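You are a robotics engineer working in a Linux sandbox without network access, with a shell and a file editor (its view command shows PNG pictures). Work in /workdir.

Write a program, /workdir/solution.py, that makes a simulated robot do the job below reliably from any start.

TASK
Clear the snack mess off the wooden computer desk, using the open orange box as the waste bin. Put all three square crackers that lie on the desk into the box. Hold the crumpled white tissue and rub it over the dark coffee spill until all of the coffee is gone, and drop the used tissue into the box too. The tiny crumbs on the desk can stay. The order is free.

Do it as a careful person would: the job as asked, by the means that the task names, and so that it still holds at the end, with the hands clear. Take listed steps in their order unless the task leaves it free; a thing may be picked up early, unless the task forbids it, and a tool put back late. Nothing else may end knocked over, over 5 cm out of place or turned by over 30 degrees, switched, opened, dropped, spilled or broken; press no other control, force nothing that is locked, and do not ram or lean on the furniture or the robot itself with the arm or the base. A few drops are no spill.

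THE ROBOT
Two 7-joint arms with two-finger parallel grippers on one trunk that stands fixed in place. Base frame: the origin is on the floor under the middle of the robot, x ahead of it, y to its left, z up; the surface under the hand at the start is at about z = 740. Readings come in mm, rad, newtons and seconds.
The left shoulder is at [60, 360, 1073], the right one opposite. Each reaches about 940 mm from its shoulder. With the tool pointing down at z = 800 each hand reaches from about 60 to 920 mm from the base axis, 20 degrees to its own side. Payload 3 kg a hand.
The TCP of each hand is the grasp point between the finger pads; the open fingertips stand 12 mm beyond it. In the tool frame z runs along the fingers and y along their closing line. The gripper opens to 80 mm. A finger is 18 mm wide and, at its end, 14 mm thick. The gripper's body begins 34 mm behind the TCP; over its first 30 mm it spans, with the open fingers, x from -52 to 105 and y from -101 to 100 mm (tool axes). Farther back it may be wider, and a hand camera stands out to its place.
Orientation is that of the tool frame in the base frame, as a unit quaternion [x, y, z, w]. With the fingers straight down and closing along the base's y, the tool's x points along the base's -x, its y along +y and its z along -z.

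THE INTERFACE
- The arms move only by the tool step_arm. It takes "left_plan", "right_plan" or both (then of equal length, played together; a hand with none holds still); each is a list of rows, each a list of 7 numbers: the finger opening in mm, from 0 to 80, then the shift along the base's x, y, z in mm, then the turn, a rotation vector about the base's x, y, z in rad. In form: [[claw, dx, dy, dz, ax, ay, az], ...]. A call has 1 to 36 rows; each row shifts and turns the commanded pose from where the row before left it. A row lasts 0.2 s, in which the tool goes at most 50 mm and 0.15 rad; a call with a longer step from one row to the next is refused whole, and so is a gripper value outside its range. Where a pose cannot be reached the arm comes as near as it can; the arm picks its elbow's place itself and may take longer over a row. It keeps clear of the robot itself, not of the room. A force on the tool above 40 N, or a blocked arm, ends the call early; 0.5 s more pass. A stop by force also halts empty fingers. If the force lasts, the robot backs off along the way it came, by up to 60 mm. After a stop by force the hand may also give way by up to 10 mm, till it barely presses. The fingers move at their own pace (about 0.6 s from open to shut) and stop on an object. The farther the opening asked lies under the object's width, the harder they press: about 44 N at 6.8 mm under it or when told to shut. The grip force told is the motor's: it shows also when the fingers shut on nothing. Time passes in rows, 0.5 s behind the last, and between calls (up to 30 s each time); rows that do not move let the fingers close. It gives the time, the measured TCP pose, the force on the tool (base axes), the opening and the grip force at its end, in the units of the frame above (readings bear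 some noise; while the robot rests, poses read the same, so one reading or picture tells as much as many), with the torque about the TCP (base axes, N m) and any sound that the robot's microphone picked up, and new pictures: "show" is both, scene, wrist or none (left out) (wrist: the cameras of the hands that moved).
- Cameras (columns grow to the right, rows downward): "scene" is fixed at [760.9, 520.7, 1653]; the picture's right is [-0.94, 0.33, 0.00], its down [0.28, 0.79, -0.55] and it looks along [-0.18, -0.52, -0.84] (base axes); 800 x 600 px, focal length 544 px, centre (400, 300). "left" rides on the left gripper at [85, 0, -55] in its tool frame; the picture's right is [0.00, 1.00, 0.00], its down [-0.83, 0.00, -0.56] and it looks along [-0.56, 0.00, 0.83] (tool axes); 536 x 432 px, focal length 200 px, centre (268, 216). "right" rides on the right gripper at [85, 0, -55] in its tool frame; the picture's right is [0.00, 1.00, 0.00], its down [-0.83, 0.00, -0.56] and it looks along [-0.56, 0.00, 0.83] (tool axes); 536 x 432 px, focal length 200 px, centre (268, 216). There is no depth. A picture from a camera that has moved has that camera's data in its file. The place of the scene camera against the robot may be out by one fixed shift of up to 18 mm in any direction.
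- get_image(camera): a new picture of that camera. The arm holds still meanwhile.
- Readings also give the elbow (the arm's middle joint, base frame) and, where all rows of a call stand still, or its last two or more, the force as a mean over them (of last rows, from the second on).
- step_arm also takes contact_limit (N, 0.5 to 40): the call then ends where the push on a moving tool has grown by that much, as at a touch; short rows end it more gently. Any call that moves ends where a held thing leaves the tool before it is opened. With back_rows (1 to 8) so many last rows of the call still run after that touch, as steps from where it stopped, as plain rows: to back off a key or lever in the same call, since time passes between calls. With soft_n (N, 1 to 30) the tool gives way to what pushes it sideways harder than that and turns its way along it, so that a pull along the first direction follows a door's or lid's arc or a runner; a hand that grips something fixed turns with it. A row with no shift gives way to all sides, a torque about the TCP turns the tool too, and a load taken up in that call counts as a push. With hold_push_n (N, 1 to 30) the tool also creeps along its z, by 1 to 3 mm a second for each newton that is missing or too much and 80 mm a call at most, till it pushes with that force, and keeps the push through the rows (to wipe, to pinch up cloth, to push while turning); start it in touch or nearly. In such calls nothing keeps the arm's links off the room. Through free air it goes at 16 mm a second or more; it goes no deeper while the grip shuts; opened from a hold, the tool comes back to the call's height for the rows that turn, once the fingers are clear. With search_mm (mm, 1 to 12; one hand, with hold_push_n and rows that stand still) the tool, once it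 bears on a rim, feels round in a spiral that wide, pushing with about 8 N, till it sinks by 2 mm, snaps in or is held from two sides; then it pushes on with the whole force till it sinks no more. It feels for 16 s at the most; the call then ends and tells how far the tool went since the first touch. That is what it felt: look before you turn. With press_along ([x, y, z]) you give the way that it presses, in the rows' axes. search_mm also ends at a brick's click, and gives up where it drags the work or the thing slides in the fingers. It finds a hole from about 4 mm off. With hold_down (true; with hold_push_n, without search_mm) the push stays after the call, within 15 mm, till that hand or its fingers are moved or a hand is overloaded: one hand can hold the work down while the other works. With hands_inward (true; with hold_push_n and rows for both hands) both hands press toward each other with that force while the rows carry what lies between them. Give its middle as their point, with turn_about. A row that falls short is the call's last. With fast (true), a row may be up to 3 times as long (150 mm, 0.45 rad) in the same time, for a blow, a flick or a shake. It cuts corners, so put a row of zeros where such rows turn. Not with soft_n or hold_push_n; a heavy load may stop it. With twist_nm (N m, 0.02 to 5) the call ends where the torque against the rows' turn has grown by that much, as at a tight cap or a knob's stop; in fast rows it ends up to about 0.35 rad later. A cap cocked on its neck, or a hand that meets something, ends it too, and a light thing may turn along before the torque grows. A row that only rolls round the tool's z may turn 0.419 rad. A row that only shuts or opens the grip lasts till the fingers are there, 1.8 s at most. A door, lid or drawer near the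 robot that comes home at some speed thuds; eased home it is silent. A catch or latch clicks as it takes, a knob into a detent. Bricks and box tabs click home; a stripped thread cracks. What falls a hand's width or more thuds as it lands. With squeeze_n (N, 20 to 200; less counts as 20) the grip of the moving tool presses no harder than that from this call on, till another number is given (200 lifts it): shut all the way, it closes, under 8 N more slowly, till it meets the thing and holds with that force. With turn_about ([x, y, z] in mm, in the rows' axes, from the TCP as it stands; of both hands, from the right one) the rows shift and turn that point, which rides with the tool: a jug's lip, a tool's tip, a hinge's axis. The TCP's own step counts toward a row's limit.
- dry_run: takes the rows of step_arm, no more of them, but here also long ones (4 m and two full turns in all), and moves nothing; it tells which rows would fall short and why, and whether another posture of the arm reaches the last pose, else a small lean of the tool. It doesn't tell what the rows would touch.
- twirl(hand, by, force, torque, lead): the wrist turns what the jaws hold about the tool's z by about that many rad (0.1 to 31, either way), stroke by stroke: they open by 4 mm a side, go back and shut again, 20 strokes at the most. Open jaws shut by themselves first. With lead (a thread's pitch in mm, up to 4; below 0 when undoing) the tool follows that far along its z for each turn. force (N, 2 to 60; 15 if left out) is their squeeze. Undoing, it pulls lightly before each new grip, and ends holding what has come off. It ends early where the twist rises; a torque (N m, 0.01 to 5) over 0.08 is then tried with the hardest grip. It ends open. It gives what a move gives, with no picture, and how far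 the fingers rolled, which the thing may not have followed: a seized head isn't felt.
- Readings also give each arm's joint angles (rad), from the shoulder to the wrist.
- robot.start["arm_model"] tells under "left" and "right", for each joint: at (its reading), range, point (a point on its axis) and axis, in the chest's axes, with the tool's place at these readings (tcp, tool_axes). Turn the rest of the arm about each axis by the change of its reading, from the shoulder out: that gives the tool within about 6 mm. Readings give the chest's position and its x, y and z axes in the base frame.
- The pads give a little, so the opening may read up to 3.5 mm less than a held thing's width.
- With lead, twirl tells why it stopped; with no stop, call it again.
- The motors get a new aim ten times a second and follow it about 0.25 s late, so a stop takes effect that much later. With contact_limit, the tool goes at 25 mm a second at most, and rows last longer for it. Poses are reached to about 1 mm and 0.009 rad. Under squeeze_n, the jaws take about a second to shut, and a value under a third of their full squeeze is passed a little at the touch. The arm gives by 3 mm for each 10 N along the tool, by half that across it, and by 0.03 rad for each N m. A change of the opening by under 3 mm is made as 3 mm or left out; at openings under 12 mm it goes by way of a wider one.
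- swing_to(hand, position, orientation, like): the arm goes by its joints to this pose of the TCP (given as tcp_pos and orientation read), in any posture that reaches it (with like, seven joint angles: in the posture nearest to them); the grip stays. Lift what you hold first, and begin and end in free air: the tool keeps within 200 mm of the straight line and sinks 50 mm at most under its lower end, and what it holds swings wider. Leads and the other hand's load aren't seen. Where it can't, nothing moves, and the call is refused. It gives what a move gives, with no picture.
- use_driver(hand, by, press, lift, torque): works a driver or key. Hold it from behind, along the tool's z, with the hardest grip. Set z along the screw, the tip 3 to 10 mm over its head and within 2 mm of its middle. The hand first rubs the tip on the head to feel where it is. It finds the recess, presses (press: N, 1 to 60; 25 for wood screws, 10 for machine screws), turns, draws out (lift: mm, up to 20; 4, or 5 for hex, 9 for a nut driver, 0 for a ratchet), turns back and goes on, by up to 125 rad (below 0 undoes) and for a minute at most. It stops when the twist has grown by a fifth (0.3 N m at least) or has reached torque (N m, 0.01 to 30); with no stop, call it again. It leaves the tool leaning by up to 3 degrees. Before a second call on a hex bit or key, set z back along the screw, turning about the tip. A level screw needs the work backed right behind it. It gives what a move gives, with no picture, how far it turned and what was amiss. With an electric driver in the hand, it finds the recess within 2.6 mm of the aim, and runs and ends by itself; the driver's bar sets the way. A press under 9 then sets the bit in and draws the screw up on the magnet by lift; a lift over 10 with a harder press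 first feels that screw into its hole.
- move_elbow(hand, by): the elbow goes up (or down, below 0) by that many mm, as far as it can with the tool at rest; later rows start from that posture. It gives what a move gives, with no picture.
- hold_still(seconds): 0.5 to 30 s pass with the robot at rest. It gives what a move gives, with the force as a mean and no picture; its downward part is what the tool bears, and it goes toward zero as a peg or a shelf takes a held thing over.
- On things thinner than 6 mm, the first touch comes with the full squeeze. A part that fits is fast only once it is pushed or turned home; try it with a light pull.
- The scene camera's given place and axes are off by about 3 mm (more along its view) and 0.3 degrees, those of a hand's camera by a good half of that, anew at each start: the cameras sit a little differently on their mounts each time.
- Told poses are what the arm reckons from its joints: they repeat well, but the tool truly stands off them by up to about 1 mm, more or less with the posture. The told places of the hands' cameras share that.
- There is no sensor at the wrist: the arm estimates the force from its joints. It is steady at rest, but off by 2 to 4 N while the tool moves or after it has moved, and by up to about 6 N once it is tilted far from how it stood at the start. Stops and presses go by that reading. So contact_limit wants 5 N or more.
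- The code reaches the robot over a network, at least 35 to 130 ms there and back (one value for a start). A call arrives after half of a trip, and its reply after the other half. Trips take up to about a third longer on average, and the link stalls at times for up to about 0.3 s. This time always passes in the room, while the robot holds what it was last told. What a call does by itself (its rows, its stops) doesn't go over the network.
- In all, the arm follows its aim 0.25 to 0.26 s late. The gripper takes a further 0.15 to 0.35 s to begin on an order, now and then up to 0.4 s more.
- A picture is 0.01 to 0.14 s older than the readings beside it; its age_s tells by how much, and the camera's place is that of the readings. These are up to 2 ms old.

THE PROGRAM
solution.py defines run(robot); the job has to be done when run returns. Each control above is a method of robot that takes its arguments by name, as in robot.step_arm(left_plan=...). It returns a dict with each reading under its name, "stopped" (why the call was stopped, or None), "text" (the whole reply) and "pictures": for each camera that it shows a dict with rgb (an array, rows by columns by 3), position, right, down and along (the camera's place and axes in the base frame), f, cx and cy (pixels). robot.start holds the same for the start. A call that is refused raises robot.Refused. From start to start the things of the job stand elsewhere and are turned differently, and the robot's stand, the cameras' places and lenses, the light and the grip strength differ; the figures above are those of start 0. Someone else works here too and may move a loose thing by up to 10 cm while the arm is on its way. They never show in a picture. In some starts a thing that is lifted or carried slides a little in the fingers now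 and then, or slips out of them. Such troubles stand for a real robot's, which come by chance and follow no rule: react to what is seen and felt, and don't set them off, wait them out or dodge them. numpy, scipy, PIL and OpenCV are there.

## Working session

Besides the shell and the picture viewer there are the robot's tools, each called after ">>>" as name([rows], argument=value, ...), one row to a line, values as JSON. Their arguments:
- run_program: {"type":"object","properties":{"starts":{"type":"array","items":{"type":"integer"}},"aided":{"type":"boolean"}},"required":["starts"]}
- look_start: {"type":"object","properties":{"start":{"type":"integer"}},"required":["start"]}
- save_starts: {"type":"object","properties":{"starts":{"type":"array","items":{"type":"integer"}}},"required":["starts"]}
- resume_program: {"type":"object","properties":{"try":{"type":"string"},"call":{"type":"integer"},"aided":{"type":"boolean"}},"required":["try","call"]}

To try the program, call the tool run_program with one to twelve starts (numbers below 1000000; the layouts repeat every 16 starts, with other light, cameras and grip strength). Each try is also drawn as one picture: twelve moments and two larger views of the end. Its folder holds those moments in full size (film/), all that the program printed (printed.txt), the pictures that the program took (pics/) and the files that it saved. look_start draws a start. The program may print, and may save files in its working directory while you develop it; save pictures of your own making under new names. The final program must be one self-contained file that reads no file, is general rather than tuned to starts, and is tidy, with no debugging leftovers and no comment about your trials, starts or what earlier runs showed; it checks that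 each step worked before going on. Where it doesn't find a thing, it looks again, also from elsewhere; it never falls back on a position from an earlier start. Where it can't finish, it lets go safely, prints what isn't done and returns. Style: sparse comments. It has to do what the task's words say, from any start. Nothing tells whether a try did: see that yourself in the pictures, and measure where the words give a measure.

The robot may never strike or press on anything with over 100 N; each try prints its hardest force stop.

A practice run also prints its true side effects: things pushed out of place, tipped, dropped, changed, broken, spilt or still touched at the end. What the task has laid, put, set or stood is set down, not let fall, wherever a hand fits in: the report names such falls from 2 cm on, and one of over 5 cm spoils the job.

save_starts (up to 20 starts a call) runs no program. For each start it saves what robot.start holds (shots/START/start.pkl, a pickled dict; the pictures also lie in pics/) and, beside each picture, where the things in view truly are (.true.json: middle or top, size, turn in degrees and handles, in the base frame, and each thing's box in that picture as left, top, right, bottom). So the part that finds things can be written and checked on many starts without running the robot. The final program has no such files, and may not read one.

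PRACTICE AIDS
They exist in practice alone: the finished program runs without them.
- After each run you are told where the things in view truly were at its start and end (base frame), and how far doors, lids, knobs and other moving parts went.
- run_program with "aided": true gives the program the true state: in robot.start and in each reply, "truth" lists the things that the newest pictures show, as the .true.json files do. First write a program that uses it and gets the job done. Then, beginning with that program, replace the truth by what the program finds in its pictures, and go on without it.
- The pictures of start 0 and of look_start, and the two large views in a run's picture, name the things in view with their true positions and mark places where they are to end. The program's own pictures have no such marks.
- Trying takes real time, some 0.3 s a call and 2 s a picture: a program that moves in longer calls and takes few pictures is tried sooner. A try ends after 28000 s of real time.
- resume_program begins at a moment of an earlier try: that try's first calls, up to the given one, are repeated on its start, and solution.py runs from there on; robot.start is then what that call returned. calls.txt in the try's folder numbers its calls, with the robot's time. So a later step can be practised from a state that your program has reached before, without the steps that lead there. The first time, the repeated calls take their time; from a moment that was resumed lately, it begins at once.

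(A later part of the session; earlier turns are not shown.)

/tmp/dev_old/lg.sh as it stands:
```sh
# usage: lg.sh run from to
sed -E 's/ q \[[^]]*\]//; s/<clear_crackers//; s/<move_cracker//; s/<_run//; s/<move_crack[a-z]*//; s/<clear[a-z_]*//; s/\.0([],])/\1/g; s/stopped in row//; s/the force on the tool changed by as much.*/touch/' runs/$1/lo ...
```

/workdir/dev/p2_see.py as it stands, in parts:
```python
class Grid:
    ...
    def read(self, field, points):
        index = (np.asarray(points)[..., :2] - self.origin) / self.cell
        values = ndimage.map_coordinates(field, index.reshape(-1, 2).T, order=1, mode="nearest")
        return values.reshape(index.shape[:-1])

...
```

```bash
cd /workdir && cat dev/p4_job.py
```

```text
def shortfall(value, wanted, scale):
    return (np.maximum(wanted - value, 0) / scale) ** 2


def cheapest(options, extra_cost):
    """Of (cost, pose) options, the one that is cheapest with extra_cost(pose) added."""
    best = (np.inf, None)
    for cost, pose in sorted(options, key=lambda option: option[0]):
        if cost >= best[0]:
            break
        cost += extra_cost(pose)
        if cost < best[0]:
            best = (cost, pose)
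    return best


def zigzag(start, low, high, lane_axis):
    """Rows that sweep a rectangle in close lanes."""
    path = [start]
    for i, lane in enumerate(np.linspace(low[lane_axis], high[lane_axis], int((high - low)[lane_axis] / 12) + 2)):
        path += [np.where(np.arange(2) == lane_axis, lane, end) for end in ((high, low) if i % 2 else (low, high))]
    steps = []
    for a, b in itertools.pairwise(path):
        count = int(apart(a, b) / 16) + 1
        steps += [(*((b - a) / count), 0, 0, 0, 0)] * count
    return steps


class Job:
    def __init__(self, robot):
        self.robot = robot
        self.left, self.right = Hand(robot, "left"), Hand(robot, "right")
        self.start_views = self.desk = self.box = self.coffee = self.tissue = None
        self.crackers, self.binned, self.misses = [], [], []
        self.delivered = 0
        self.spill_views, self.film = [], np.empty((0, 2))
        self.find_tissue, self.creases_before = find_clean_tissue, None

    def attempt(self, step, tries):
        """Repeat a step until it tells whether its part of the job is done."""
        for _ in range(tries):
            try:
                done = step()
                if done is not None:
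                    return done
            except Trouble as trouble:
                print(f"Trying again: {trouble}.")
                self.free_hands()
        return False

    def free_hands(self):
        for hand in (self.left, self.right):
            for _ in range(2):
                try:
                    hand.get_clear()
                    break
                except Trouble as trouble:
                    print(f"While freeing the hand: {trouble}.")

    def make_room(self, hand):
        """Send the other hand out of this one's way; a load stays over the desk."""
        other = self.right if hand is self.left else self.left
        if other.holding:
            other.travel(Pose(np.array([self.desk.front + 130, 450 * other.side, TRAVEL_Z + 40]), other.pose.yaw))
        elif other.side * other.pose.pos[1] < 330:
            other.travel(other.rest)

    # Looking

    def scene_view(self):
        self.make_room(self.left)
        self.make_room(self.right)
        return View(self.robot.get_image(camera="scene")["pictures"]["scene"])

    def wide_views(self):
        """Views of the desk from one place after another."""
        for hand, x, y, z in ((self.left, 670, 220, 1020), (self.right, 700, -40, 1000), (self.left, 780, 80, 960),
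                              (self.left, 740, 420, 1000), (self.right, 800, -300, 1040)):
            self.make_room(hand)
            hand.travel(hand.within_reach(Pose(np.array([x, y, z], float))))
            yield hand.view()
        yield self.scene_view()

    def search(self, find):
        for view in self.wide_views():
            found = find(view, self.desk, self.box)
            if found is not None:
                return found
        return None

    def look_at_box(self):
        """Measure the box from above; returns the view of it."""
        hand, guess = self.right, (*self.box.centre[:2], self.box.yaw)
        for z, closer in ((LOOK_Z, True), (LOOK_Z, True), (LOOK_Z + 80, False), (LOOK_Z + 40, True)):
            pos = np.array([*guess[:2], z])
            yaw = min(hand.yaws(pos, guess[2] + np.pi / 2, np.pi), key=lambda a: abs(a - hand.pose.yaw))
            self.make_room(hand)
            hand.travel(hand.within_reach(Pose(pos, yaw)))
            view = hand.view()
            box = find_box(view, self.box)
            if box is not None:
                self.box = box
                if apart(box.centre, pos) < 25:
                    return view
            guess = guess_box(view if closer or hand.holding else self.scene_view())
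        raise Trouble("the box was not found")

    def look_at_spill(self):
        hand, centre = self.right, self.coffee.mean(axis=0)
        out = hand.azimuth(centre)
        self.make_room(hand)
        hand.travel(hand.within_reach(Pose(np.array([*centre, TRAVEL_Z]), out, 0.2 * unit(out))))
        return hand.view()

    def note_crackers(self, view):
        found = [new for new in find_crackers(view, self.desk, self.box) if view.shows(new, self.box)
                 or all(apart(old.centre, new.centre) > 45 for old in self.crackers)]
        unseen = [old for old in self.crackers if not view.shows(old, self.box)
                  and all(apart(old.centre, new.centre) > 35 for new in found)]
        self.crackers = [cracker for cracker in found + unseen if self.missed(cracker) < 4]

    def missed(self, cracker):
        return sum(apart(cracker.centre, place) < 25 for place in self.misses)

    def survey(self):
        if self.start_views is None:
            self.start_views = [hand.view(self.robot.start["pictures"][hand.name]) for hand in (self.left, self.right)]
            self.box = Block.standing(*guess_box(self.start_views[1]), BOX_SIZE)
        self.look_at_box()
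        view = next(self.wide_views())
        self.desk = Desk([view] + self.start_views, self.box)
        self.coffee = find_coffee(view, self.desk, self.box)
        self.tissue = self.find_tissue(view, self.desk, self.box)
        self.note_crackers(view)
        return True

    # Planning

    def risk(self, hand, pose, opening=0.0):
        """Cost of the hand standing in a pose: infinite out of reach or in collision."""
        slack = hand.slack(pose)
        if slack < 5:
            return np.inf
        axes = pose.axes
        body = pose.pos + HAND_POINTS @ axes.T
        tips = pose.pos + finger_points(opening) @ axes.T
        box_gap = min(self.box.distance(body).min(), self.box.distance(tips).min(),
                      self.box.distance(hand.wrist(pose.pos, axes)) - 85)
        desk_gap = body[:, 2].min() - DESK_Z
        if box_gap < 5 or desk_gap < 6 or body[:, 0].max() > self.desk.front + FREE_DEPTH:
            return np.inf
        room = self.desk.clutter_distance(body[body[:, 2] < body[:, 2].min() + 70]).min()
        return (shortfall(slack, 25, 10) + shortfall(box_gap, 22, 7) + shortfall(desk_gap, 16, 7)
                + shortfall(room, 30, 8))

    def coffee_distance(self, points):
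        if self.coffee is None:
            return np.inf
        return np.linalg.norm(np.atleast_2d(points)[:, None, :2] - self.coffee[::3], axis=-1).min()

    def plan_grasp(self, hand, cracker, steadiness=0.1):
        """The best way for a hand to take a cracker by its edges, with its cost."""
        others = [other for other in self.crackers if other is not cracker]
        now, options = hand.pose, []
        for face, skew, tilt, offset in itertools.product(
                hand.yaws(cracker.centre, cracker.yaw, np.pi / 2), np.radians([0, 6, -6, 12, -12, 18, -18]),
                np.radians(np.arange(-40, 41, 5)), (0, 6, -6, 11, -11)):
            if hand.side * (face + skew - hand.azimuth(cracker.centre)) < -3.55:
                continue
            pose = Pose(np.array([*(cracker.centre[:2] + offset * unit(face)), touch_height(tilt) + 1]),
                        face + skew, tilt * unit(face + skew))
            change = abs(pose.yaw - now.yaw) + np.linalg.norm(pose.lean - now.lean)
            options.append(((skew / 0.14) ** 2 + (tilt / 0.4) ** 2 + (offset / 8) ** 2 + steadiness * change, pose))

        def extra(pose):
            cost = self.risk(hand, pose, GRASP_OPENING)
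            if np.isfinite(cost):
                tips = pose.pos + finger_points(GRASP_OPENING) @ pose.axes.T
                cost += sum(shortfall(other.distance(tips).min(), 10, 3) for other in others)
                cost += 2 * shortfall(self.coffee_distance(tips[tips[:, 2] < DESK_Z + 10]), 6, 3)
            return cost
        return cheapest(options, extra)

    def plan_drag(self, hand, cracker):
        """The best way to set the shut fingers on top of a cracker, with its cost."""
        options = []
        for yaw, tilt, a, b in itertools.product(hand.yaws(cracker.centre, 0.0, np.pi / 12),
                                                 np.radians(np.arange(-50, 51, 10)), (0, 15, -15), (0, 15, -15)):
            pose = Pose(cracker.centre + cracker.axes @ [a, b, 0], yaw, tilt * unit(yaw))
            cost = (tilt / 0.4) ** 2 + (np.hypot(a, b) / 12) ** 2 + 0.1 * abs(yaw - hand.pose.yaw)
            options.append((cost, pose.at_height(touch_height(tilt) + CRACKER_SIZE[2])))
        return cheapest(options, lambda pose: self.risk(hand, pose))

    def plan_pinch(self, hand):
        """The best way to pinch up the middle of the tissue, with its cost."""
        centre = self.tissue.mean(axis=0)
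        long_side = bearing(np.linalg.svd(self.tissue - centre, full_matrices=False)[2][0])
        best_yaw, options = long_side + (0 if hand is self.left else np.pi / 2), []
        for yaw, tilt in itertools.product(hand.yaws(centre, best_yaw, np.pi / 8), np.radians(np.arange(-40, 41, 10))):
            cost = (wrap(yaw - best_yaw, np.pi) / 0.6) ** 2 + (tilt / 0.25) ** 2 + abs(yaw - hand.pose.yaw) / 4
            options.append((cost, Pose(np.array([*centre, touch_height(tilt) + 1]), yaw, tilt * unit(yaw))))
        return cheapest(options, lambda pose: self.risk(hand, pose, PINCH_OPENING))

    def plan_relay(self, hand, carry, radius):
        """Where to set a thing down, in the pose carry, so that the right hand gets it easily."""
        spots = Grid((self.desk.front, self.desk.front + 330, -250, 300), carry.pos[2], 15).points.reshape(-1, 3)
        options = []
        for spot in spots[self.desk.margin(spots) > radius + 10]:
            cost = (shortfall(self.right.slack(Pose(spot)), 35, 15) + shortfall(self.box.distance(spot), 120, 18)
                    + shortfall(self.desk.margin(spot), radius + 40, 20) + apart(spot, carry.pos) / 400
                    + shortfall(self.coffee_distance(spot), 60, 10)
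                    + sum(shortfall(apart(spot, other.centre), 90, 10) for other in self.crackers))
            options.append((cost, carry.over(spot)))

        def extra(pose):
            on_the_way = [carry.over(xy) for xy in np.linspace(carry.pos, pose.pos, 7)[1:-1]]
            blocked = any(np.isinf(self.risk(hand, between, hand.opening)) for between in on_the_way)
            return np.inf if blocked else self.risk(hand, pose, GRASP_OPENING)

        goal = cheapest(options, extra)[1]
        if goal is None:
            raise Trouble("there is no free place in the middle of the desk")
        return goal

    def plan_entry(self, height, keep_off):
        """Where the right hand lets go in the box, clear of the places keep_off; it only fits in lengthwise."""
        hand, box, options = self.right, self.box, []
        for yaw, along in itertools.product(hand.yaws(box.centre, box.yaw + np.pi / 2, np.pi), (-36, 0, 36)):
            pos = box.centre + np.array([*(along * unit(box.yaw) + HAND_OFF_CENTRE * unit(yaw)), 0])
            under = sum((np.abs(box.local(pos) - box.local(place))[:2] < (64, 48)).all() for place in keep_off)
            pos[2] = DESK_Z + BOX_WALL + height + CRACKER_SIZE[2] * (under > 0)
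            cost = 2 * under + (along == 0) + abs(yaw - hand.pose.yaw) / 4
            options.append((cost, Pose(pos, yaw)))
        pose = cheapest(options, lambda p: shortfall(hand.slack(p), 25, 8))[1]
        if hand.slack(pose) < 2:
            raise Trouble("the box is out of reach")
        return pose

    # Handling

    def lower_into_box(self, height, beside_crackers):
        """Bring the right hand's load down into the box, the TCP that high above what lies there."""
        hand = self.right
        for _ in range(3):
            view = self.look_at_box()
            entry = self.plan_entry(height, find_binned(view, self.box) if beside_crackers else [])
            hand.move(entry.at_height(LOOK_Z))
            hand.move(entry.at_height(TRAVEL_Z))
            if hand.feel(entry) < 14:
                return
            hand.rise(LOOK_Z)
        raise Trouble("the hand did not get into the box")

    def sight(self, hand, cracker, within):
        """The cracker as the hand's camera shows it now."""
        known = len(self.crackers)
        self.note_crackers(hand.view())
        for seen in self.crackers:
            if apart(seen.centre, cracker.centre) < within:
                return seen
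        if len(self.crackers) >= known or hand.pose.pos[2] > TRAVEL_Z - 10:
            raise Trouble("the cracker is not where it was")
        # From very near, the hand's shadow can hide a cracker that has not moved.
        self.crackers.append(cracker)
        return cracker

    def pick_cracker(self, hand, cracker, grasp):
        """Take hold of a cracker, looking again on the way down."""
        hand.claw = GRASP_OPENING
        hand.travel(grasp.at_height(TRAVEL_Z))
        for z in (DESK_Z + 65, DESK_Z + 30):
            cracker = self.sight(hand, cracker, 25)
            grasp = self.plan_grasp(hand, cracker, steadiness=10)[1]
            if grasp is None:
                raise Trouble("the cracker cannot be reached")
            if not hand.is_at(grasp.at_height(hand.pose.pos[2]), 15):
                hand.travel(grasp.at_height(TRAVEL_Z))
            hand.move(grasp.at_height(z), 30.0)
        cracker = self.sight(hand, cracker, 6)
        if hand.feel(grasp.at_height(grasp.pos[2] - 4)) > 7:
            raise Trouble("a finger came down on something")
        hand.lift_off()
        hand.take(GENTLE_OPENING, squeeze_n=20)
        if hand.squeeze > 15:
            width = hand.opening
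            hand.release(width + 5)
            hand.take(width - 1.6)
        self.crackers.remove(cracker)
        return cracker, grasp

    def drag_cracker(self, hand, cracker, touch):
        """Slide a cracker that the fingers cannot get round toward the middle of the desk."""
        hand.claw = GRASP_OPENING
        hand.travel(touch.at_height(TRAVEL_Z))
        cracker = self.sight(hand, cracker, 8)
        self.crackers.remove(cracker)
        hand.claw = 4.0
        hand.move(touch.at_height(touch.pos[2] + 20), 30.0)
        way = self.plan_relay(hand, touch, 32).pos - touch.pos
        hand.feel(touch.at_height(touch.pos[2] - 5))
        step = way * min(1, 50 / max(np.linalg.norm(way), 1)) / 12
        # A fixed depth, not a held push: a fingertip that slides off the edge must not drop.
        hand.play([(0, 0, -1, 0, 0, 0)] * 3 + [STILL] * 2 + [(*step, 0, 0, 0)] * 12)
        hand.rise()
        hand.release(GRASP_OPENING)
        self.note_crackers(hand.view())

    def carry_cracker(self, hand, cracker, grasp):
        """Take a cracker into the box, or to where the right hand gets it easily."""
        cracker, grasp = self.pick_cracker(hand, cracker, grasp)
        tilt = np.linalg.norm(grasp.lean)
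        if hand is self.right and tilt < 0.4:
            self.lower_into_box(FINGERTIP + 3 + 30 * np.sin(tilt), beside_crackers=True)
            hand.release(hand.opening + 12)
            place = hand.pose.pos
            if all(apart(place, seen) > 30 for seen in find_binned(self.look_at_box(), self.box)):
                raise Trouble("the cracker is not seen where it was set down")
            self.delivered += 1
            return
        taken_at = hand.pose
        carry = taken_at.at_height(taken_at.pos[2] + 14)
        goal = self.plan_relay(hand, carry, 32)
        hand.move(carry, 20.0)
        hand.move(goal, 30.0)
        hand.feel(goal.at_height(taken_at.pos[2]))
        hand.release(GRASP_OPENING)
        xy = cracker.centre[:2] + goal.pos[:2] - taken_at.pos[:2]
        self.crackers.append(Block.standing(*xy, cracker.yaw, CRACKER_SIZE))
        hand.rise()
        if hand is self.left:
            self.note_crackers(hand.view())

    def clear_crackers(self):
        """Bring the easiest cracker one step on."""
        if not self.crackers:
            if max(len(find_binned(self.look_at_box(), self.box)), self.delivered) >= CRACKERS:
                return True
            for view in self.wide_views():
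                self.note_crackers(view)
                if self.crackers:
                    break
            else:
                return False
        plans = []
        for planner, action, effort in ((self.plan_grasp, self.carry_cracker, 0), (self.plan_drag, self.drag_cracker, 12)):
            for cracker, hand in itertools.product(self.crackers, (self.right, self.left)):
                if all(plan[0] > effort for plan in plans) or not effort:
                    cost, pose = planner(hand, cracker)
                    cost += effort + 3 * (hand is self.left) + 5 * self.missed(cracker)
                    plans.append((cost, action, hand, cracker, pose))
        _, action, hand, cracker, pose = min(plans, key=lambda plan: plan[0])
        self.misses.append(cracker.centre)
        if pose is None:
            self.crackers.remove(cracker)
            raise Trouble("a cracker is out of reach")
        self.make_room(hand)
        action(hand, cracker, pose)
        if action == self.carry_cracker:
            self.misses.pop()
        return None

    def pinch_tissue(self, hand):
        """Pinch up the tissue, looking again on the way down."""
        self.make_room(hand)
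        hand.claw = PINCH_OPENING
        for _ in range(4):
            pinch = self.plan_pinch(hand)[1]
            if pinch is None:
                self.tissue = None
                raise Trouble("the tissue cannot be reached")
            hand.travel(pinch.at_height(TRAVEL_Z + 30))
            self.tissue = self.find_tissue(hand.view(), self.desk, self.box)
            if self.tissue is None:
                raise Trouble("the tissue is not where it was")
            if apart(self.tissue.mean(axis=0), pinch.pos) < 15:
                break
        hand.move(pinch.at_height(DESK_Z + 45))
        self.tissue = self.find_tissue(hand.view(), self.desk, self.box)
        if self.tissue is not None and apart(self.tissue.mean(axis=0), pinch.pos) > 35:
            raise Trouble("the tissue has moved")
        self.tissue, self.find_tissue = None, find_used_tissue
        hand.feel(pinch.at_height(pinch.pos[2] - 5))
        hand.play([STILL] * 3, hold_push_n=4, press_along=DOWN)
        hand.take(0.0, hold_push_n=4, press_along=DOWN, squeeze_n=200)
        hand.rise()

    def rub(self, points, turn):
        """Rub the held tissue over an area, crosswise to the turn before."""
        hand, margin = self.left, min(12 + 5 * turn, 22)
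        low, high = points.min(axis=0) - margin, points.max(axis=0) + margin
        centre, corners = (low + high) / 2, list(itertools.product(*zip(low, high)))
        options = [((tilt / 0.2) ** 2 + abs(yaw - hand.pose.yaw) / 2,
                    Pose(np.array([*centre, touch_height(tilt) + 1]), yaw, tilt * unit(hand.azimuth(centre))))
                   for yaw in hand.yaws(centre, hand.pose.yaw, np.pi / 6) for tilt in (0, 0.1, 0.2, 0.3, 0.4)]
        pose = cheapest(options, lambda p: max(self.risk(hand, p.over(corner)) for corner in corners))[1]
        if pose is None:
            self.film = self.film[:0]
            raise Trouble("the spill cannot be reached")
        self.make_room(hand)
        hand.travel(pose.at_height(DESK_Z + 35))
        hand.feel(pose.at_height(pose.pos[2] - 5))
        stopped = hand.play(zigzag(hand.pose.pos[:2], low, high, turn % 2), hold_push_n=6, press_along=DOWN)
        on_desk = hand.pose.pos[2] < pose.pos[2] + 8
        hand.rise()
        return on_desk and not stopped

    def wipe(self):
        """Rub once more; the spill is gone when that takes up nothing and no film shows."""
        if self.coffee is None:
            self.coffee = self.search(find_coffee)
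            if self.coffee is None:
                return False
        if not self.left.holding:
            if self.tissue is None:
                self.tissue = self.search(self.find_tissue)
            if self.tissue is None:
                return False
            self.pinch_tissue(self.left)
        if not self.spill_views:
            self.spill_views.append(self.look_at_spill())
            closer = find_coffee(self.spill_views[0], self.desk, self.box)
            self.coffee = self.coffee if closer is None else closer
            self.spill_views[0] = self.look_at_spill()
        if not self.rub(np.vstack([self.coffee, self.film]), len(self.spill_views) - 1):
            return None
        view, centre = self.look_at_spill(), self.coffee.mean(axis=0)
        self.film = find_film(view, self.spill_views[0], centre, self.desk, self.box)
        taken_up = find_film(self.spill_views[-1], view, centre, self.desk, self.box)
        self.spill_views.append(view)
        clean = len(self.film) + len(taken_up) == 0 and find_coffee(view, self.desk, self.box) is None
        return True if clean else None

    def lay_tissue_down(self):
        hand = self.left
        self.make_room(hand)
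        start = hand.within_reach(Pose(np.array([self.desk.front + 130, 200, DESK_Z + 16]), hand.pose.yaw))
        hand.travel(self.plan_relay(hand, start, 80).at_height(DESK_Z + 20))
        hand.release(80.0)
        hand.rise(TRAVEL_Z + 30)
        self.tissue = self.find_tissue(hand.view(), self.desk, self.box)

    def bin_tissue(self):
        """Bring the used tissue one step on toward the box."""
        self.coffee = None
        if self.creases_before is None:
            self.creases_before = crumpled_area(self.look_at_box(), self.box)
        if self.left.holding:
            self.lay_tissue_down()
        if self.tissue is None:
            self.tissue = self.search(self.find_tissue)
        if self.tissue is None:
            return crumpled_area(self.look_at_box(), self.box) > self.creases_before + 1500
        if self.plan_pinch(self.right)[0] > self.plan_pinch(self.left)[0] + 6:
            self.pinch_tissue(self.left)
            return None
        self.pinch_tissue(self.right)
        self.right.rise(LOOK_Z)
        self.lower_into_box(45.0, beside_crackers=False)
        self.right.release(80.0)
        self.right.rise(LOOK_Z)
        return True if crumpled_area(self.look_at_box(), self.box) > self.creases_before + 1500 else None

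    def finish(self):
        self.free_hands()
        for hand in (self.left, self.right):
            hand.travel(hand.rest)
        return True


def run(robot):
    job = Job(robot)
    crackers = coffee = tissue = False
    if job.attempt(job.survey, 3):
        crackers = job.attempt(job.clear_crackers, 24)
        coffee = job.attempt(job.wipe, 8)
        tissue = job.attempt(job.bin_tissue, 8)
        if not crackers:
            job.misses.clear()
            crackers = job.attempt(job.clear_crackers, 8)
    job.attempt(job.finish, 2)
    for done, what in ((crackers, "not all three crackers were seen in the box"),
                       (coffee, "the coffee was not seen to be gone"),
                       (tissue, "the tissue was not seen in the box")):
        if not done:
            print(f"Not done: {what}.")
```

```bash
cd /workdir && cat dev/p1_geom.py dev/p2_see.py dev/p3_hand.py dev/p4_job.py dev/e6.py dev/p9_log.py > solution.py && python3 -c "import ast;ast.parse(open('solution.py').read())" && cat dev/p9_log.py dev/t8.py dev/rep.py
```

```text
_run = run


def run(robot):
    import time, sys
    np.set_printoptions(precision=1, suppress=True, linewidth=200)
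    log = open("log.txt", "w")
    state = {"n": 0}

    class Proxy:
        start, Refused = robot.start, robot.Refused

        def __getattr__(self, name):
            def call(**k):
                r = getattr(robot, name)(**k)
                state["n"] += 1
                f, who = sys._getframe(1), []
                while f and f.f_code.co_name != "run":
                    who.append(f.f_code.co_name); f = f.f_back
                who = "<".join(w for w in who if w not in ("play", "send", "attempt", "_run"))[:70]
                if name == "step_arm":
                    h = "left" if "left_plan" in k else "right"
                    print(state["n"], f"t{r['clock']}", h[0].upper(), r[h + "_tcp_pos"], "o", r[h + "_opening"], r[h + "_grip_force"],
                          "f", r[h + "_contact_force"], "q", np.round(r[h + "_joint angles"], 2).tolist(), who, ("STOP " + r["stopped"][:150]) if r["stopped"] else "",
                          *[l for l in r["text"].split("\n") if "sound" in l or "heard" in l], file=log, flush=True)
                else:
                    print(state["n"], name, k.get("camera"), who, file=log, flush=True)
                    if r.get("truth"):
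                        print("    TRUTH", [(t["name"][:4], t["centre"], t.get("yaw")) for t in r["truth"] if t["name"] in ("cracker", "shoe box", "crumpled tissue")], file=log, flush=True)
                return r
            return call

    def spy(name, show):
        f = globals()[name]

        def g(*a, **k):
            r = f(*a, **k)
            print("   ", name, None if r is None else show(r), file=log, flush=True)
            return r
        globals()[name] = g
    blk = lambda b: (*b.centre[:2].round(1).tolist(), round(float(np.degrees(b.yaw))))
    spy("find_box", blk)
    spy("find_crackers", lambda r: [blk(b) for b in r])
    spy("find_clean_tissue", lambda r: (r.mean(0), len(r) * 4))
    spy("find_used_tissue", lambda r: (r.mean(0), len(r) * 4))
    spy("find_coffee", lambda r: (r.min(0), r.max(0)))
    spy("find_binned", lambda r: [p[:2].round().tolist() for p in r])
    spy("find_film", lambda r: (round(len(r) * 2.25), r.min(0), r.max(0)) if len(r) else 0)
    spy("crumpled_area", round)
    import builtins

    def both(*a, **k):
        builtins.print(*a, **k)
        if "file" not in k:
            builtins.print("   PRINT", *a, file=log, flush=True)
    globals()["print"] = both
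    t0 = time.time()
    try:
        _run(Proxy())
    finally:
        print("real", round(time.time() - t0))
exec(open('/workdir/dev/rep.py').read())
from multiprocessing import Pool
import pickle
def one(run):
    S,box,desk=setting(run);out=[]
    k=int(run.split('start')[1])%16;T0=[t['centre'] for t in truth(k) if t['name']=='cracker']
    for s in S:
        if 'sight' not in s['who'] and 'carry_cr' not in s['who'][:14] and 'drag' not in s['who']: continue
        v=mkview(s['path'],s['op'])
        H=crackers_by_holes(v,box);C=crackers_by_colour(v,desk,box)
        T=[t[1] for t in s['truth'] if t[0]=='crac'] or T0
        for t in T:
            h=[b for b in H if apart(b.centre,t)<18];c=[b for b in C if apart(b.centre,t)<18]
            if (h or c) and t[2]<746: out.append((run,s['n'],int(v.eye[2]),apart(t,v.tcp),apart(h[0].centre,t) if h else -1,apart(c[0].centre,t) if c else -1,t[:2]))
    return out
cv2.setNumThreads(1)
R=sum(Pool(8).map(one,[r.split('/')[-1] for r in sorted(glob.glob('/workdir/runs/01[367]_*')) if '017_start15' not in r and '017_start7' not in r]),[])
pickle.dump(R,open('/tmp/R.pkl','wb'))
tg=[r for r in R if r[3]<30]
print(len(tg),'target sightings; holes found',sum(r[4]>=0 for r in tg),'off>7',sum(r[4]>7 for r in tg),'colour found',sum(r[5]>=0 for r in tg),'off>7',sum(r[5]>7 for r in tg))
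for r in R:
    if r[4]>7 or (r[4]<0 and r[3]<30): print(r[0],r[1],r[2],'d%.0f h%.1f c%.1f'%r[3:6],r[6])
import sys,re,glob,ast;sys.path.insert(0,'/workdir/dev')
from u import *
from mont import mont
exec(open('/workdir/dev/p1_geom.py').read()+open('/workdir/dev/p2_see.py').read())
np.set_printoptions(precision=2,suppress=True,linewidth=200)
CAM=np.array([[0,1,0],[-.8266,0,-.5628],[-.5628,0,.8266]]).T
def mkview(path,opening=80):
    p=loadpic(path)
    if 'scene' in path: return View(p)
    A=np.array([p['right'],p['down'],p['along']]).T@CAM.T;pos=p['position']-A@[85,0,-55]
    v=View(p,[b.placed(pos,A) for b in HAND_BODY[:1]+finger_blocks(opening)]);v.tcp=pos;v.tilt=np.degrees(np.arccos(np.clip(-A[2,2],-1,1)));return v
def shots(run):
    files={c:[f for f in sorted(glob.glob(f'/workdir/runs/{run}/pics/*_{c}.png')) if '/000_' not in f] for c in('left','right','scene')}
    op={'left':80,'right':80,'scene':0};out=[]
    for l in open(f'/workdir/runs/{run}/log.txt'):
        m=re.match(r'\d+ t\S+ ([LR]) \[.*?\] o (\S+)',l)
        if m:op['left' if m[1]=='L' else 'right']=float(m[2])
        m=re.match(r'(\d+) get_image (\w+) (\S*)',l)
        if m and files[m[2]]:out.append(dict(n=int(m[1]),cam=m[2],who=m[3],path=files[m[2]].pop(0),op=op[m[2]],truth=[]))
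        if 'TRUTH' in l:out[-1]['truth']=ast.literal_eval(l.split('TRUTH')[1].strip())
    return out
def setting(run):
    k=int(run.split('start')[1])%16;b=[t for t in truth(k) if 'box' in t['name']][0]
    box=Block.standing(*b['centre'][:2],np.radians(b['yaw']),BOX_SIZE)
    S=shots(run);w=[s for s in S if 'wide_views' in s['who']][0]
    return S,box,Desk([mkview(w['path'])]+[mkview(f'/workdir/runs/{run}/pics/000_{c}.png') for c in('left','right')],box)
def grey(x,g,o=128): return cv2.cvtColor(np.clip(x*g+o,0,255).astype('u1'),cv2.COLOR_GRAY2BGR)
```

>>> run_program(starts=[15,4,7,9], aided=true)

```text
start 15: the program ran to its end; ended at 97 s after 49 calls; force stops 0; side effects: none; picture: runs/018_start15/film.png
truly, at the start (base frame, mm): cracker middle [865.0, 20.0, 744.0], turned 41.0 degrees; shoe box middle [801.0, -223.0, 798.0], turned 92.0 degrees; cracker middle [778.0, -21.0, 744.0], turned 179.0 degrees; cracker middle [880.0, 134.0, 744.0], turned 63.0 degrees; crumpled tissue middle [716.0, 282.0, 745.0], its own corners [[599.0, 251.0, 742.0], [775.0, 178.0, 741.0], [835.0, 314.0, 740.0], [656.0, 386.0, 747.0]], 98% lying open
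truly, at the end (base frame, mm): cracker middle [829.0, -258.0, 748.0], turned 92.0 degrees; shoe box middle [801.0, -223.0, 798.0], turned 92.0 degrees; cracker middle [778.0, -21.0, 744.0], turned 179.0 degrees; cracker middle [880.0, 134.0, 744.0], turned 63.0 degrees; crumpled tissue middle [716.0, 282.0, 745.0], its own corners [[599.0, 251.0, 742.0], [775.0, 178.0, 741.0], [835.0, 314.0, 740.0], [656.0, 386.0, 747.0]], 98% lying open; monitor power key middle [1042.0, -133.0, 806.0], slid to -0.0 (shut 0.0, open 2.0); small grey cup middle [1095.0, -250.0, 765.0], turned 0.0 degrees; tied charging lead middle [1086.0, -100.0, 751.0], turned 86.0 degrees; white laptop lid middle [745.0, -540.0, 754.0], turned to -0.0 degrees (shut 0.0, open 110.0); white laptop middle [750.0, -540.0, 745.0], turned 180.0 degrees; monitor middle [1059.0, 138.0, 943.0], turned -88.0 degrees; black bottle cap middle [1150.0, -500.0, 978.0], turned 0.0 degrees
truly, parts that move: white laptop lid turns from 0 (shut) to 110 (open) degrees: -0 at the start, -0 to -0 on the way, -0 at the end; monitor power key slides from 0 (shut) to 2 (open) mm: -0 at the start, -0 to -0 on the way, -0 at the end
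setup [862.4  19.9 744. ] [18.9 -8. ] Pose(pos=array([863.4,  41.1, 762.6]), yaw=np.float64(-3.665191429188092), lean=array([ 0.8, -0.4]))
step 0 [array([660.,  42., 744.])] 0
step 1 [] 1
real 137

start 4: the program ran to its end; ended at 87 s after 52 calls; force stops 0; side effects: none; picture: runs/018_start4/film.png
truly, at the start (base frame, mm): cracker middle [633.0, -83.0, 744.0], turned 119.0 degrees; shoe box middle [755.0, -250.0, 798.0], turned 0.0 degrees; cracker middle [643.0, 1.0, 744.0], turned 131.0 degrees; cracker middle [733.0, -61.0, 744.0], turned 69.0 degrees; crumpled tissue middle [716.0, 282.0, 745.0], its own corners [[599.0, 251.0, 742.0], [775.0, 178.0, 741.0], [835.0, 314.0, 740.0], [656.0, 386.0, 747.0]], 98% lying open
truly, at the end (base frame, mm): cracker middle [719.0, -275.0, 748.0], turned 90.0 degrees; shoe box middle [755.0, -250.0, 798.0], turned 0.0 degrees; cracker middle [644.0, 3.0, 744.0], turned 131.0 degrees; cracker middle [733.0, -61.0, 744.0], turned 69.0 degrees; crumpled tissue middle [716.0, 282.0, 745.0], its own corners [[599.0, 251.0, 742.0], [775.0, 178.0, 741.0], [835.0, 314.0, 740.0], [656.0, 386.0, 747.0]], 98% lying open; white laptop lid middle [745.0, -540.0, 754.0], turned to -0.0 degrees (shut 0.0, open 110.0); white laptop middle [750.0, -540.0, 745.0], turned 180.0 degrees; small grey cup middle [1095.0, -250.0, 765.0], turned 0.0 degrees; tied charging lead middle [1086.0, -100.0, 751.0], turned 86.0 degrees
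truly, parts that move: white laptop lid turns from 0 (shut) to 110 (open) degrees: -0 at the start, -0 to -0 on the way, -0 at the end; monitor power key slides from 0 (shut) to 2 (open) mm: -0 at the start, -0 to -0 on the way, -0 at the end
setup [637.1 -82.2 744. ] [  0.  -37.5] Pose(pos=array([629.7, -69.2, 762.9]), yaw=np.float64(-1.5707963267948966), lean=array([ 0. , -0.5]))
step 0 [array([664., -34., 744.])] 0
step 1 [] 1
real 134

start 7: the program ran to its end; ended at 131 s after 83 calls; force stops 0; side effects: none; picture: runs/018_start7/film.png
truly, at the start (base frame, mm): cracker middle [660.0, 16.0, 744.0], turned 4.0 degrees; shoe box middle [736.0, -196.0, 798.0], turned -4.0 degrees; cracker middle [738.0, 18.0, 744.0], turned 64.0 degrees; cracker middle [837.0, 206.0, 744.0], turned -126.0 degrees; crumpled tissue middle [716.0, 332.0, 745.0], its own corners [[599.0, 301.0, 742.0], [775.0, 228.0, 741.0], [835.0, 364.0, 740.0], [656.0, 436.0, 747.0]], 98% lying open
truly, at the end (base frame, mm): cracker middle [701.0, 20.0, 750.0], turned 7.0 degrees; shoe box middle [736.0, -196.0, 798.0], turned -4.0 degrees; cracker middle [740.0, 19.0, 744.0], turned 64.0 degrees; cracker middle [837.0, 206.0, 744.0], turned -126.0 degrees; crumpled tissue middle [716.0, 332.0, 745.0], its own corners [[599.0, 301.0, 742.0], [775.0, 228.0, 741.0], [835.0, 364.0, 740.0], [656.0, 436.0, 747.0]], 98% lying open; monitor middle [1059.0, 188.0, 943.0], turned -88.0 degrees; tied charging lead middle [1086.0, -50.0, 751.0], turned 86.0 degrees; black vape middle [934.0, 372.0, 784.0], turned -10.0 degrees
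truly, parts that move: white laptop lid turns from 0 (shut) to 110 (open) degrees: -0 at the start, -0 to -0 on the way, -0 at the end; monitor power key slides from 0 (shut) to 2 (open) mm: -0 at the start, -0 to -0 on the way, -0 at the end
setup [663.3  15.1 744. ] [  0. -78.] Pose(pos=array([662.2,  30.1, 762.9]), yaw=np.float64(-1.5707963267948966), lean=array([ 0. , -0.5]))
step 0 [array([656.,  34., 744.])] 0
Trying again: the cracker is not where it was.
step 1 [array([661., -13., 744.])] 0
Trying again: the cracker is not where it was.
step 2 [array([664., -50., 744.])] 0
step 3 [] 0
Trying again: a finger came down on something.
step 4 [array([699.,  23., 744.])] 0
Trying again: a finger came down on something.
step 5 [array([699.,  24., 744.])] 0
real 186

start 9: the program ran to its end; ended at 120 s after 75 calls; force stops 0; side effects: none; picture: runs/018_start9/film.png
truly, at the start (base frame, mm): cracker middle [648.0, 25.0, 744.0], turned 138.0 degrees; shoe box middle [755.0, -150.0, 798.0], turned 0.0 degrees; cracker middle [731.0, 19.0, 744.0], turned -175.0 degrees; cracker middle [825.0, 252.0, 744.0], turned -22.0 degrees; crumpled tissue middle [716.0, 382.0, 745.0], its own corners [[599.0, 351.0, 742.0], [775.0, 278.0, 741.0], [835.0, 414.0, 740.0], [656.0, 486.0, 747.0]], 98% lying open; white laptop lid middle [745.0, -440.0, 754.0], turned to -0.0 degrees (shut 0.0, open 110.0); white laptop middle [750.0, -440.0, 745.0], turned 180.0 degrees
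truly, at the end (base frame, mm): cracker middle [644.0, 23.0, 744.0], turned 137.0 degrees; shoe box middle [755.0, -150.0, 798.0], turned 0.0 degrees; cracker middle [696.0, 57.0, 744.0], turned -176.0 degrees; cracker middle [825.0, 252.0, 744.0], turned -22.0 degrees; crumpled tissue middle [716.0, 382.0, 745.0], its own corners [[599.0, 351.0, 742.0], [775.0, 278.0, 741.0], [835.0, 414.0, 740.0], [656.0, 486.0, 747.0]], 98% lying open; black vape middle [934.0, 422.0, 784.0], turned -10.0 degrees; white laptop lid middle [745.0, -440.0, 754.0], turned to -0.0 degrees (shut 0.0, open 110.0); white laptop middle [750.0, -440.0, 745.0], turned 180.0 degrees; monitor middle [1059.0, 238.0, 943.0], turned -88.0 degrees; black laptop middle [928.0, 648.0, 748.0], turned -74.0 degrees; black laptop lid middle [1044.0, 681.0, 869.0], turned to 94.0 degrees (shut 0.0, open 110.0)
truly, parts that move: white laptop lid turns from 0 (shut) to 110 (open) degrees: -0 at the start, -0 to -0 on the way, -0 at the end; monitor power key slides from 0 (shut) to 2 (open) mm: -0 at the start, -0 to -0 on the way, -0 at the end; black laptop power key slides from 0 (shut) to 2 (open) mm: -0 at the start, -0 to -0 on the way, -0 at the end; black laptop lid turns from 0 (shut) to 110 (open) degrees: 94 at the start, 94 to 94 on the way, 94 at the end
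setup [732.6  20.5 744. ] [  0.  -44.5] Pose(pos=array([731.4,  35.5, 762.9]), yaw=np.float64(-1.5707963267948966), lean=array([ 0. , -0.5]))
step 0 [array([698.,  56., 744.])] 0
Trying again: a finger came down on something.
step 1 [array([695.,  57., 744.])] 0
Trying again: a finger came down on something.
step 2 [array([695.,  57., 744.])] 0
Trying again: a finger came down on something.
step 3 [array([695.,  57., 744.])] 0
Trying again: the cracker is not where it was.
step 4 [] 0
step 5 [] 0
real 181
```

```bash
cd /workdir && cat dev/lg.sh; sh dev/lg.sh 018_start7 1 90 170 | cut -c1-230
```

```text
# usage: lg.sh run from to [width]   (call numbers)
python3 - "$@" <<'PY'
import sys,re
run,a,b=sys.argv[1],int(sys.argv[2]),int(sys.argv[3]);w=int(sys.argv[4]) if len(sys.argv)>4 else 150
n=0;last=None
for l in open(f'/workdir/runs/{run}/log.txt'):
    m=re.match(r'(\d+) ',l)
    if m:n=int(m[1])
    if not a<=n<=b or 'get_image' in l:continue
    l=re.sub(r' q \[[^]]*\]','',l.rstrip());l=re.sub(r'\.0([],)])',r'\1',l).replace(', ',',').replace("'",'')
    l=re.sub(r'stopped in row (\d+) \(\w+ hand\): ',r'r\1 ',l);l=re.sub(r'the force on the tool changed by as much.*?(heard|$)',r'touch \1',l)
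    l=re.sub(r'<(clear_cr|carry_cr|bin_tis|wipe)\S*','',l);l=re.sub(r'^    ',' ',l)
    if 'TRUTH' in l:
        l=re.sub(r'\(shoe,\[([^]]*),798\]',r'(box,[\1]',l)
        if l==last:continue
        last=l
    print(l[:w])
PY
1 t1.5 L [519.6,400.1,1020.1] o 80.0 0.2 f [-1.3,-1.1,-0.7] move<travel<make_room<look_at_box<survey
2 t4.5 R [737.6,-197.5,991] o 80.0 0.0 f [-0.2,-0.3,0.8] move<travel<look_at_box<survey
 TRUTH [(crac,[660,16,744],4),(box,[736,-196],-4),(crac,[738,18,744],64),(crac,[837,206,744],-126),(crum,[716,332,745],None)]
 find_box (736.3,-196.6,176)
4 t7.7 R [519.7,-400.2,1020.5] o 80.0 0.0 f [1.1,0.7,-0.2] move<travel<make_room<wide_views<survey
5 t9.5 L [671,220.2,1020.3] o 80.0 0.0 f [-0.6,-0.6,-1.2] move<travel<wide_views<survey
 find_coffee (array([714.,114.]),array([774.,166.]))
 find_clean_tissue (array([717.9,331.2]),28996)
 find_crackers [(663.3,15.1,4),(838.7,205.1,54),(740.9,17.7,64)]
   PRINT setup [663.3  15.1 744. ] [  0. -78.] Pose(pos=array([662.2, 30.1,762.9]),yaw=np.float64(-1.5707963267948966),lean=array([ 0. ,-0.5]))
7 t14.0 L [662.6,29.8,895.6] o 66.0 0.1 f [-1.8,0.9,-1.5] move<travel<drag_cracker
 find_crackers [(743.6,25.6,63),(660.3,13.2,4)]
9 t16.6 L [661.2,29.8,782.3] o 3.2 0.1 f [-1.4,-0.2,-2.1] move<drag_cracker
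10 t19.3 L [662.6,30.1,763.7] o 3.2 0.1 f [-2.1,0.5,-0.9] feel<drag_cracker STOP r10 touch 
11 t23.3 L [663,-19.3,763.6] o 3.2 0.1 f [-0.8,4,7.6] drag_cracker
12 t24.6 L [662.1,-20.1,892.4] o 3.2 0.0 f [-1.2,-0.6,-1.5] move<rise<drag_cracker
13 t26.4 L [662.4,-20.1,892.7] o 66.0 0.1 f [-1.7,-0.4,0] release<drag_cracker
 TRUTH [(crac,[661,-32,744],4),(box,[736,-196],-4),(crac,[738,18,744],64),(crac,[837,206,744],-126),(crum,[716,332,745],None)]
 find_crackers [(739.1,14.9,64),(661.9,-35.4,4)]
15 t28.2 L [661.8,-35.1,897.1] o 66.0 0.1 f [-1.3,-0.4,-1.7] move<travel<pick_cracker
 find_crackers [(738.9,15,64),(661.8,-35.1,5)]
17 t30.2 L [662.5,-35.2,804.6] o 66.0 0.1 f [-1.1,-0.2,-0.5] move<pick_cracker
 find_crackers [(739,15.3,64),(661.9,-34.9,4)]
19 t31.8 L [661.4,-35.2,769.7] o 66.0 0.0 f [-1.4,-1.4,-0.2] move<pick_cracker
 find_crackers [(733.9,5.1,62),(662.1,-34.7,3)]
21 t35.8 L [661.9,-34.9,754.8] o 66.0 0.1 f [-1.2,0.8,-0.5] feel<pick_cracker STOP r12 touch 
22 t36.5 L [662,-34.8,756] o 66.0 0.1 f [-0.9,-0.4,-1.3] move<lift_off<pick_cracker
23 t38.7 L [662,-34.7,756.1] o 43.6 10.2 f [-0.9,-0.3,-1.1] take<pick_cracker
24 t39.5 L [662.1,-34.7,770.1] o 43.6 10.6 f [-2,0.3,-0.7] move
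25 t40.8 L [654.3,35.1,770] o 43.6 10.8 f [-1.6,1.6,-0.7] move
26 t43.6 L [655.2,34.5,755.9] o 43.6 10.3 f [-1,-0.5,0.3] feel
27 t45.1 L [655.2,34.5,755.8] o 65.7 0.0 f [-1.6,0.5,0.4] release
28 t46.6 L [655.7,34.6,895.6] o 65.7 0.1 f [-0.8,0.7,-2] move<rise
 TRUTH [(crac,[655,37,744],3),(box,[736,-196],-4),(crac,[738,18,744],64),(crac,[837,206,744],-126),(crum,[716,332,745],None)]
 find_crackers [(656.3,34.2,4),(744.3,25.2,64)]
   PRINT step 0 [array([656., 34.,744.])] 0
30 t50.8 L [519.9,400.4,1020.6] o 65.7 0.0 f [-0.4,0.1,-0.5] move<travel<make_room
31 t53.6 R [656.2,34.5,896.1] o 66.0 0.0 f [-0.4,-0.6,-0.4] move<travel<pick_cracker
 find_crackers [(656.1,37.1,3),(738.9,17.9,64)]
33 t55.6 R [656.8,37.7,804.4] o 66.0 0.1 f [-0.1,-0.1,-0.3] move<pick_cracker
 TRUTH [(crac,[660,-16,744],3),(box,[736,-196],-4),(crac,[738,18,744],64),(crac,[837,206,744],-126),(crum,[716,332,745],None)]
 find_crackers [(660.6,-13.1,4),(733.7,7.5,64)]
   PRINT Trying again: the cracker is not where it was.
35 t57.5 R [656.7,37.1,896.1] o 66.0 0.0 f [-0.2,1.4,-0.6] move<rise<get_clear<free_hands
   PRINT step 1 [array([661.,-13.,744.])] 0
36 t61.4 R [659.1,-7,896.1] o 66.0 0.0 f [0.2,1.7,1.4] move<travel<pick_cracker
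 TRUTH [(crac,[663,-50,744],3),(box,[736,-196],-4),(crac,[738,18,744],64),(crac,[837,206,744],-126),(crum,[716,332,745],None)]
 find_crackers [(733.1,7.9,64),(663.7,-50.3,4)]
   PRINT Trying again: the cracker is not where it was.
   PRINT step 2 [array([664.,-50.,744.])] 0
38 t66.0 R [520,-401,1019.4] o 66.0 0.0 f [0.8,1.9,-1.2] move<travel<make_room
39 t69.3 L [661.9,-45.9,896.3] o 65.7 0.0 f [-2,-0.5,-1.2] move<travel<pick_cracker
 find_crackers [(734.2,4.9,63),(664.4,-53.6,3)]
41 t71.5 L [664.4,-46.7,804.1] o 65.7 0.0 f [-2.1,0.3,-2.3] move<pick_cracker
 find_crackers [(734.6,4.9,64),(664.2,-54.1,3)]
43 t73.2 L [663.4,-47.9,770.8] o 65.7 0.1 f [-1.3,-1.3,0] move<pick_cracker
 find_crackers []
45 t76.8 L [664.7,-48.9,754.9] o 65.7 0.0 f [-2.8,0,-0.3] feel<pick_cracker STOP r12 touch 
46 t77.6 L [664.7,-48.8,756] o 65.7 0.1 f [-2.1,0.5,-1.2] move<lift_off<pick_cracker
47 t79.7 L [664.7,-48.7,756] o 43.6 9.7 f [-2.1,0.6,-1.1] take<pick_cracker
48 t80.5 L [664.1,-48.6,770.4] o 43.6 10.0 f [-1.6,-0.1,-2] move
49 t81.7 L [700,19.1,770.5] o 43.6 9.7 f [-1.7,0.1,-1.3] move
50 t84.2 L [701.2,21,764] o 43.6 10.2 f [-2.5,0.5,-1.1] feel STOP r10 touch 
51 t84.9 L [700.4,21,765.1] o 43.6 9.4 f [-3.1,0.5,-2.1] move<feel
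52 t86.7 L [700.4,20,764] o 43.6 10.6 f [-0.6,-0.3,-1.1] feel STOP r6 touch 
53 t88.2 L [700.4,20,763.9] o 65.7 0.2 f [-0.8,-0.3,-1.7] release
54 t89.6 L [700.2,20.5,896.1] o 65.7 0.1 f [-1.7,-0.7,-1] move<rise
 TRUTH [(crac,[700,18,750],4),(box,[736,-196],-4),(crac,[738,17,744],64),(crac,[837,206,744],-126),(crum,[716,332,745],None)]
 find_crackers [(739.4,14.3,64)]
   PRINT step 3 [] 0
56 t93.8 L [519.7,400.4,1020.4] o 65.7 0.0 f [-1.3,0,-0.4] move<travel<make_room<look_at_box
57 t96.7 R [736.9,-195.6,990.8] o 66.0 0.0 f [1.4,0.5,-1.1] move<travel<look_at_box
 find_box (736.5,-196.5,176)
 find_binned []
59 t100.1 R [520,-400.6,1021] o 66.0 0.2 f [0.8,1.6,-0.9] move<travel<make_room<wide_views
60 t102.1 L [670.1,218.6,1019.7] o 65.7 0.0 f [-1.8,0.5,-1.3] move<travel<wide_views
 find_crackers [(838.2,205.3,55),(740.6,17.9,61)]
62 t104.5 L [519.8,400.2,1020.3] o 65.7 0.0 f [-1.1,0.3,-0.5] move<travel<make_room<wide_views
63 t106.9 R [700.3,-39.7,999.7] o 66.0 0.1 f [1.3,-0.4,0.4] move<travel<wide_views
 find_crackers [(701.9,19.4,4),(837.7,205.9,54),(740.1,15.3,65)]
65 t110.8 R [702.2,18.8,895.6] o 66.0 0.1 f [-0.7,-1,2.4] move<travel<pick_cracker
 find_crackers [(699.3,21.3,5),(738.6,17.7,64)]
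67 t112.8 R [699,21.7,805.1] o 66.0 0.0 f [-0.5,0.2,0.7] move<pick_cracker
 find_crackers [(738.2,18,64),(698.9,22.9,6)]
69 t114.4 R [698.7,22.4,769.9] o 66.0 0.0 f [-0.7,0.5,0.8] move<pick_cracker
 find_crackers [(739.3,17.8,63)]
71 t117.2 R [699.7,23.1,761.4] o 66.0 0.1 f [0.7,0.7,0.8] feel<pick_cracker STOP r8 touch 
72 t117.9 R [698.8,23,762.5] o 66.0 0.1 f [0.1,-0.2,0.5] move<feel<pick_cracker
73 t119.7 R [700.1,23.6,761.4] o 66.0 0.3 f [0.9,-0.6,2.3] feel<pick_cracker STOP r6 touch 
   PRINT Trying again: a finger came down on something.
74 t121.1 R [699.1,22.5,895.4] o 66.0 0.1 f [0,0.1,0.1] move<rise<get_clear<free_hands
   PRINT step 4 [array([699., 23.,744.])] 0
 TRUTH [(crac,[701,19,750],5),(box,[736,-196],-4),(crac,[740,18,744],64),(crac,[837,206,744],-126),(crum,[716,332,745],None)]
 find_crackers [(739.9,19.3,64),(700,22.6,7)]
76 t123.2 R [699.5,22.7,805.5] o 66.0 0.0 f [0,0.1,-0.3] move<pick_cracker
 find_crackers [(739.6,19.1,64),(699.5,23.8,8)]
78 t124.8 R [700.4,23.5,770] o 66.0 0.1 f [-1.1,-0.1,1.2] move<pick_cracker
 find_crackers [(740.8,19.8,62)]
80 t127.6 R [699.1,24.7,761.4] o 66.0 0.3 f [-0.1,1.2,2.5] feel<pick_cracker STOP r8 touch 
81 t128.3 R [699.3,23.3,762.7] o 66.0 0.1 f [0.7,1.5,-0.1] move<feel<pick_cracker
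82 t129.9 R [699.9,25.2,761.4] o 66.0 0.8 f [1.8,-0.3,1.6] feel<pick_cracker STOP r5 touch 
   PRINT Trying again: a finger came down on something.
83 t131.3 R [698.8,23.9,895.6] o 66.0 0.0 f [0,1.5,0.5] move<rise<get_clear<free_hands
   PRINT step 5 [array([699., 24.,744.])] 0
   PRINT real 186
```

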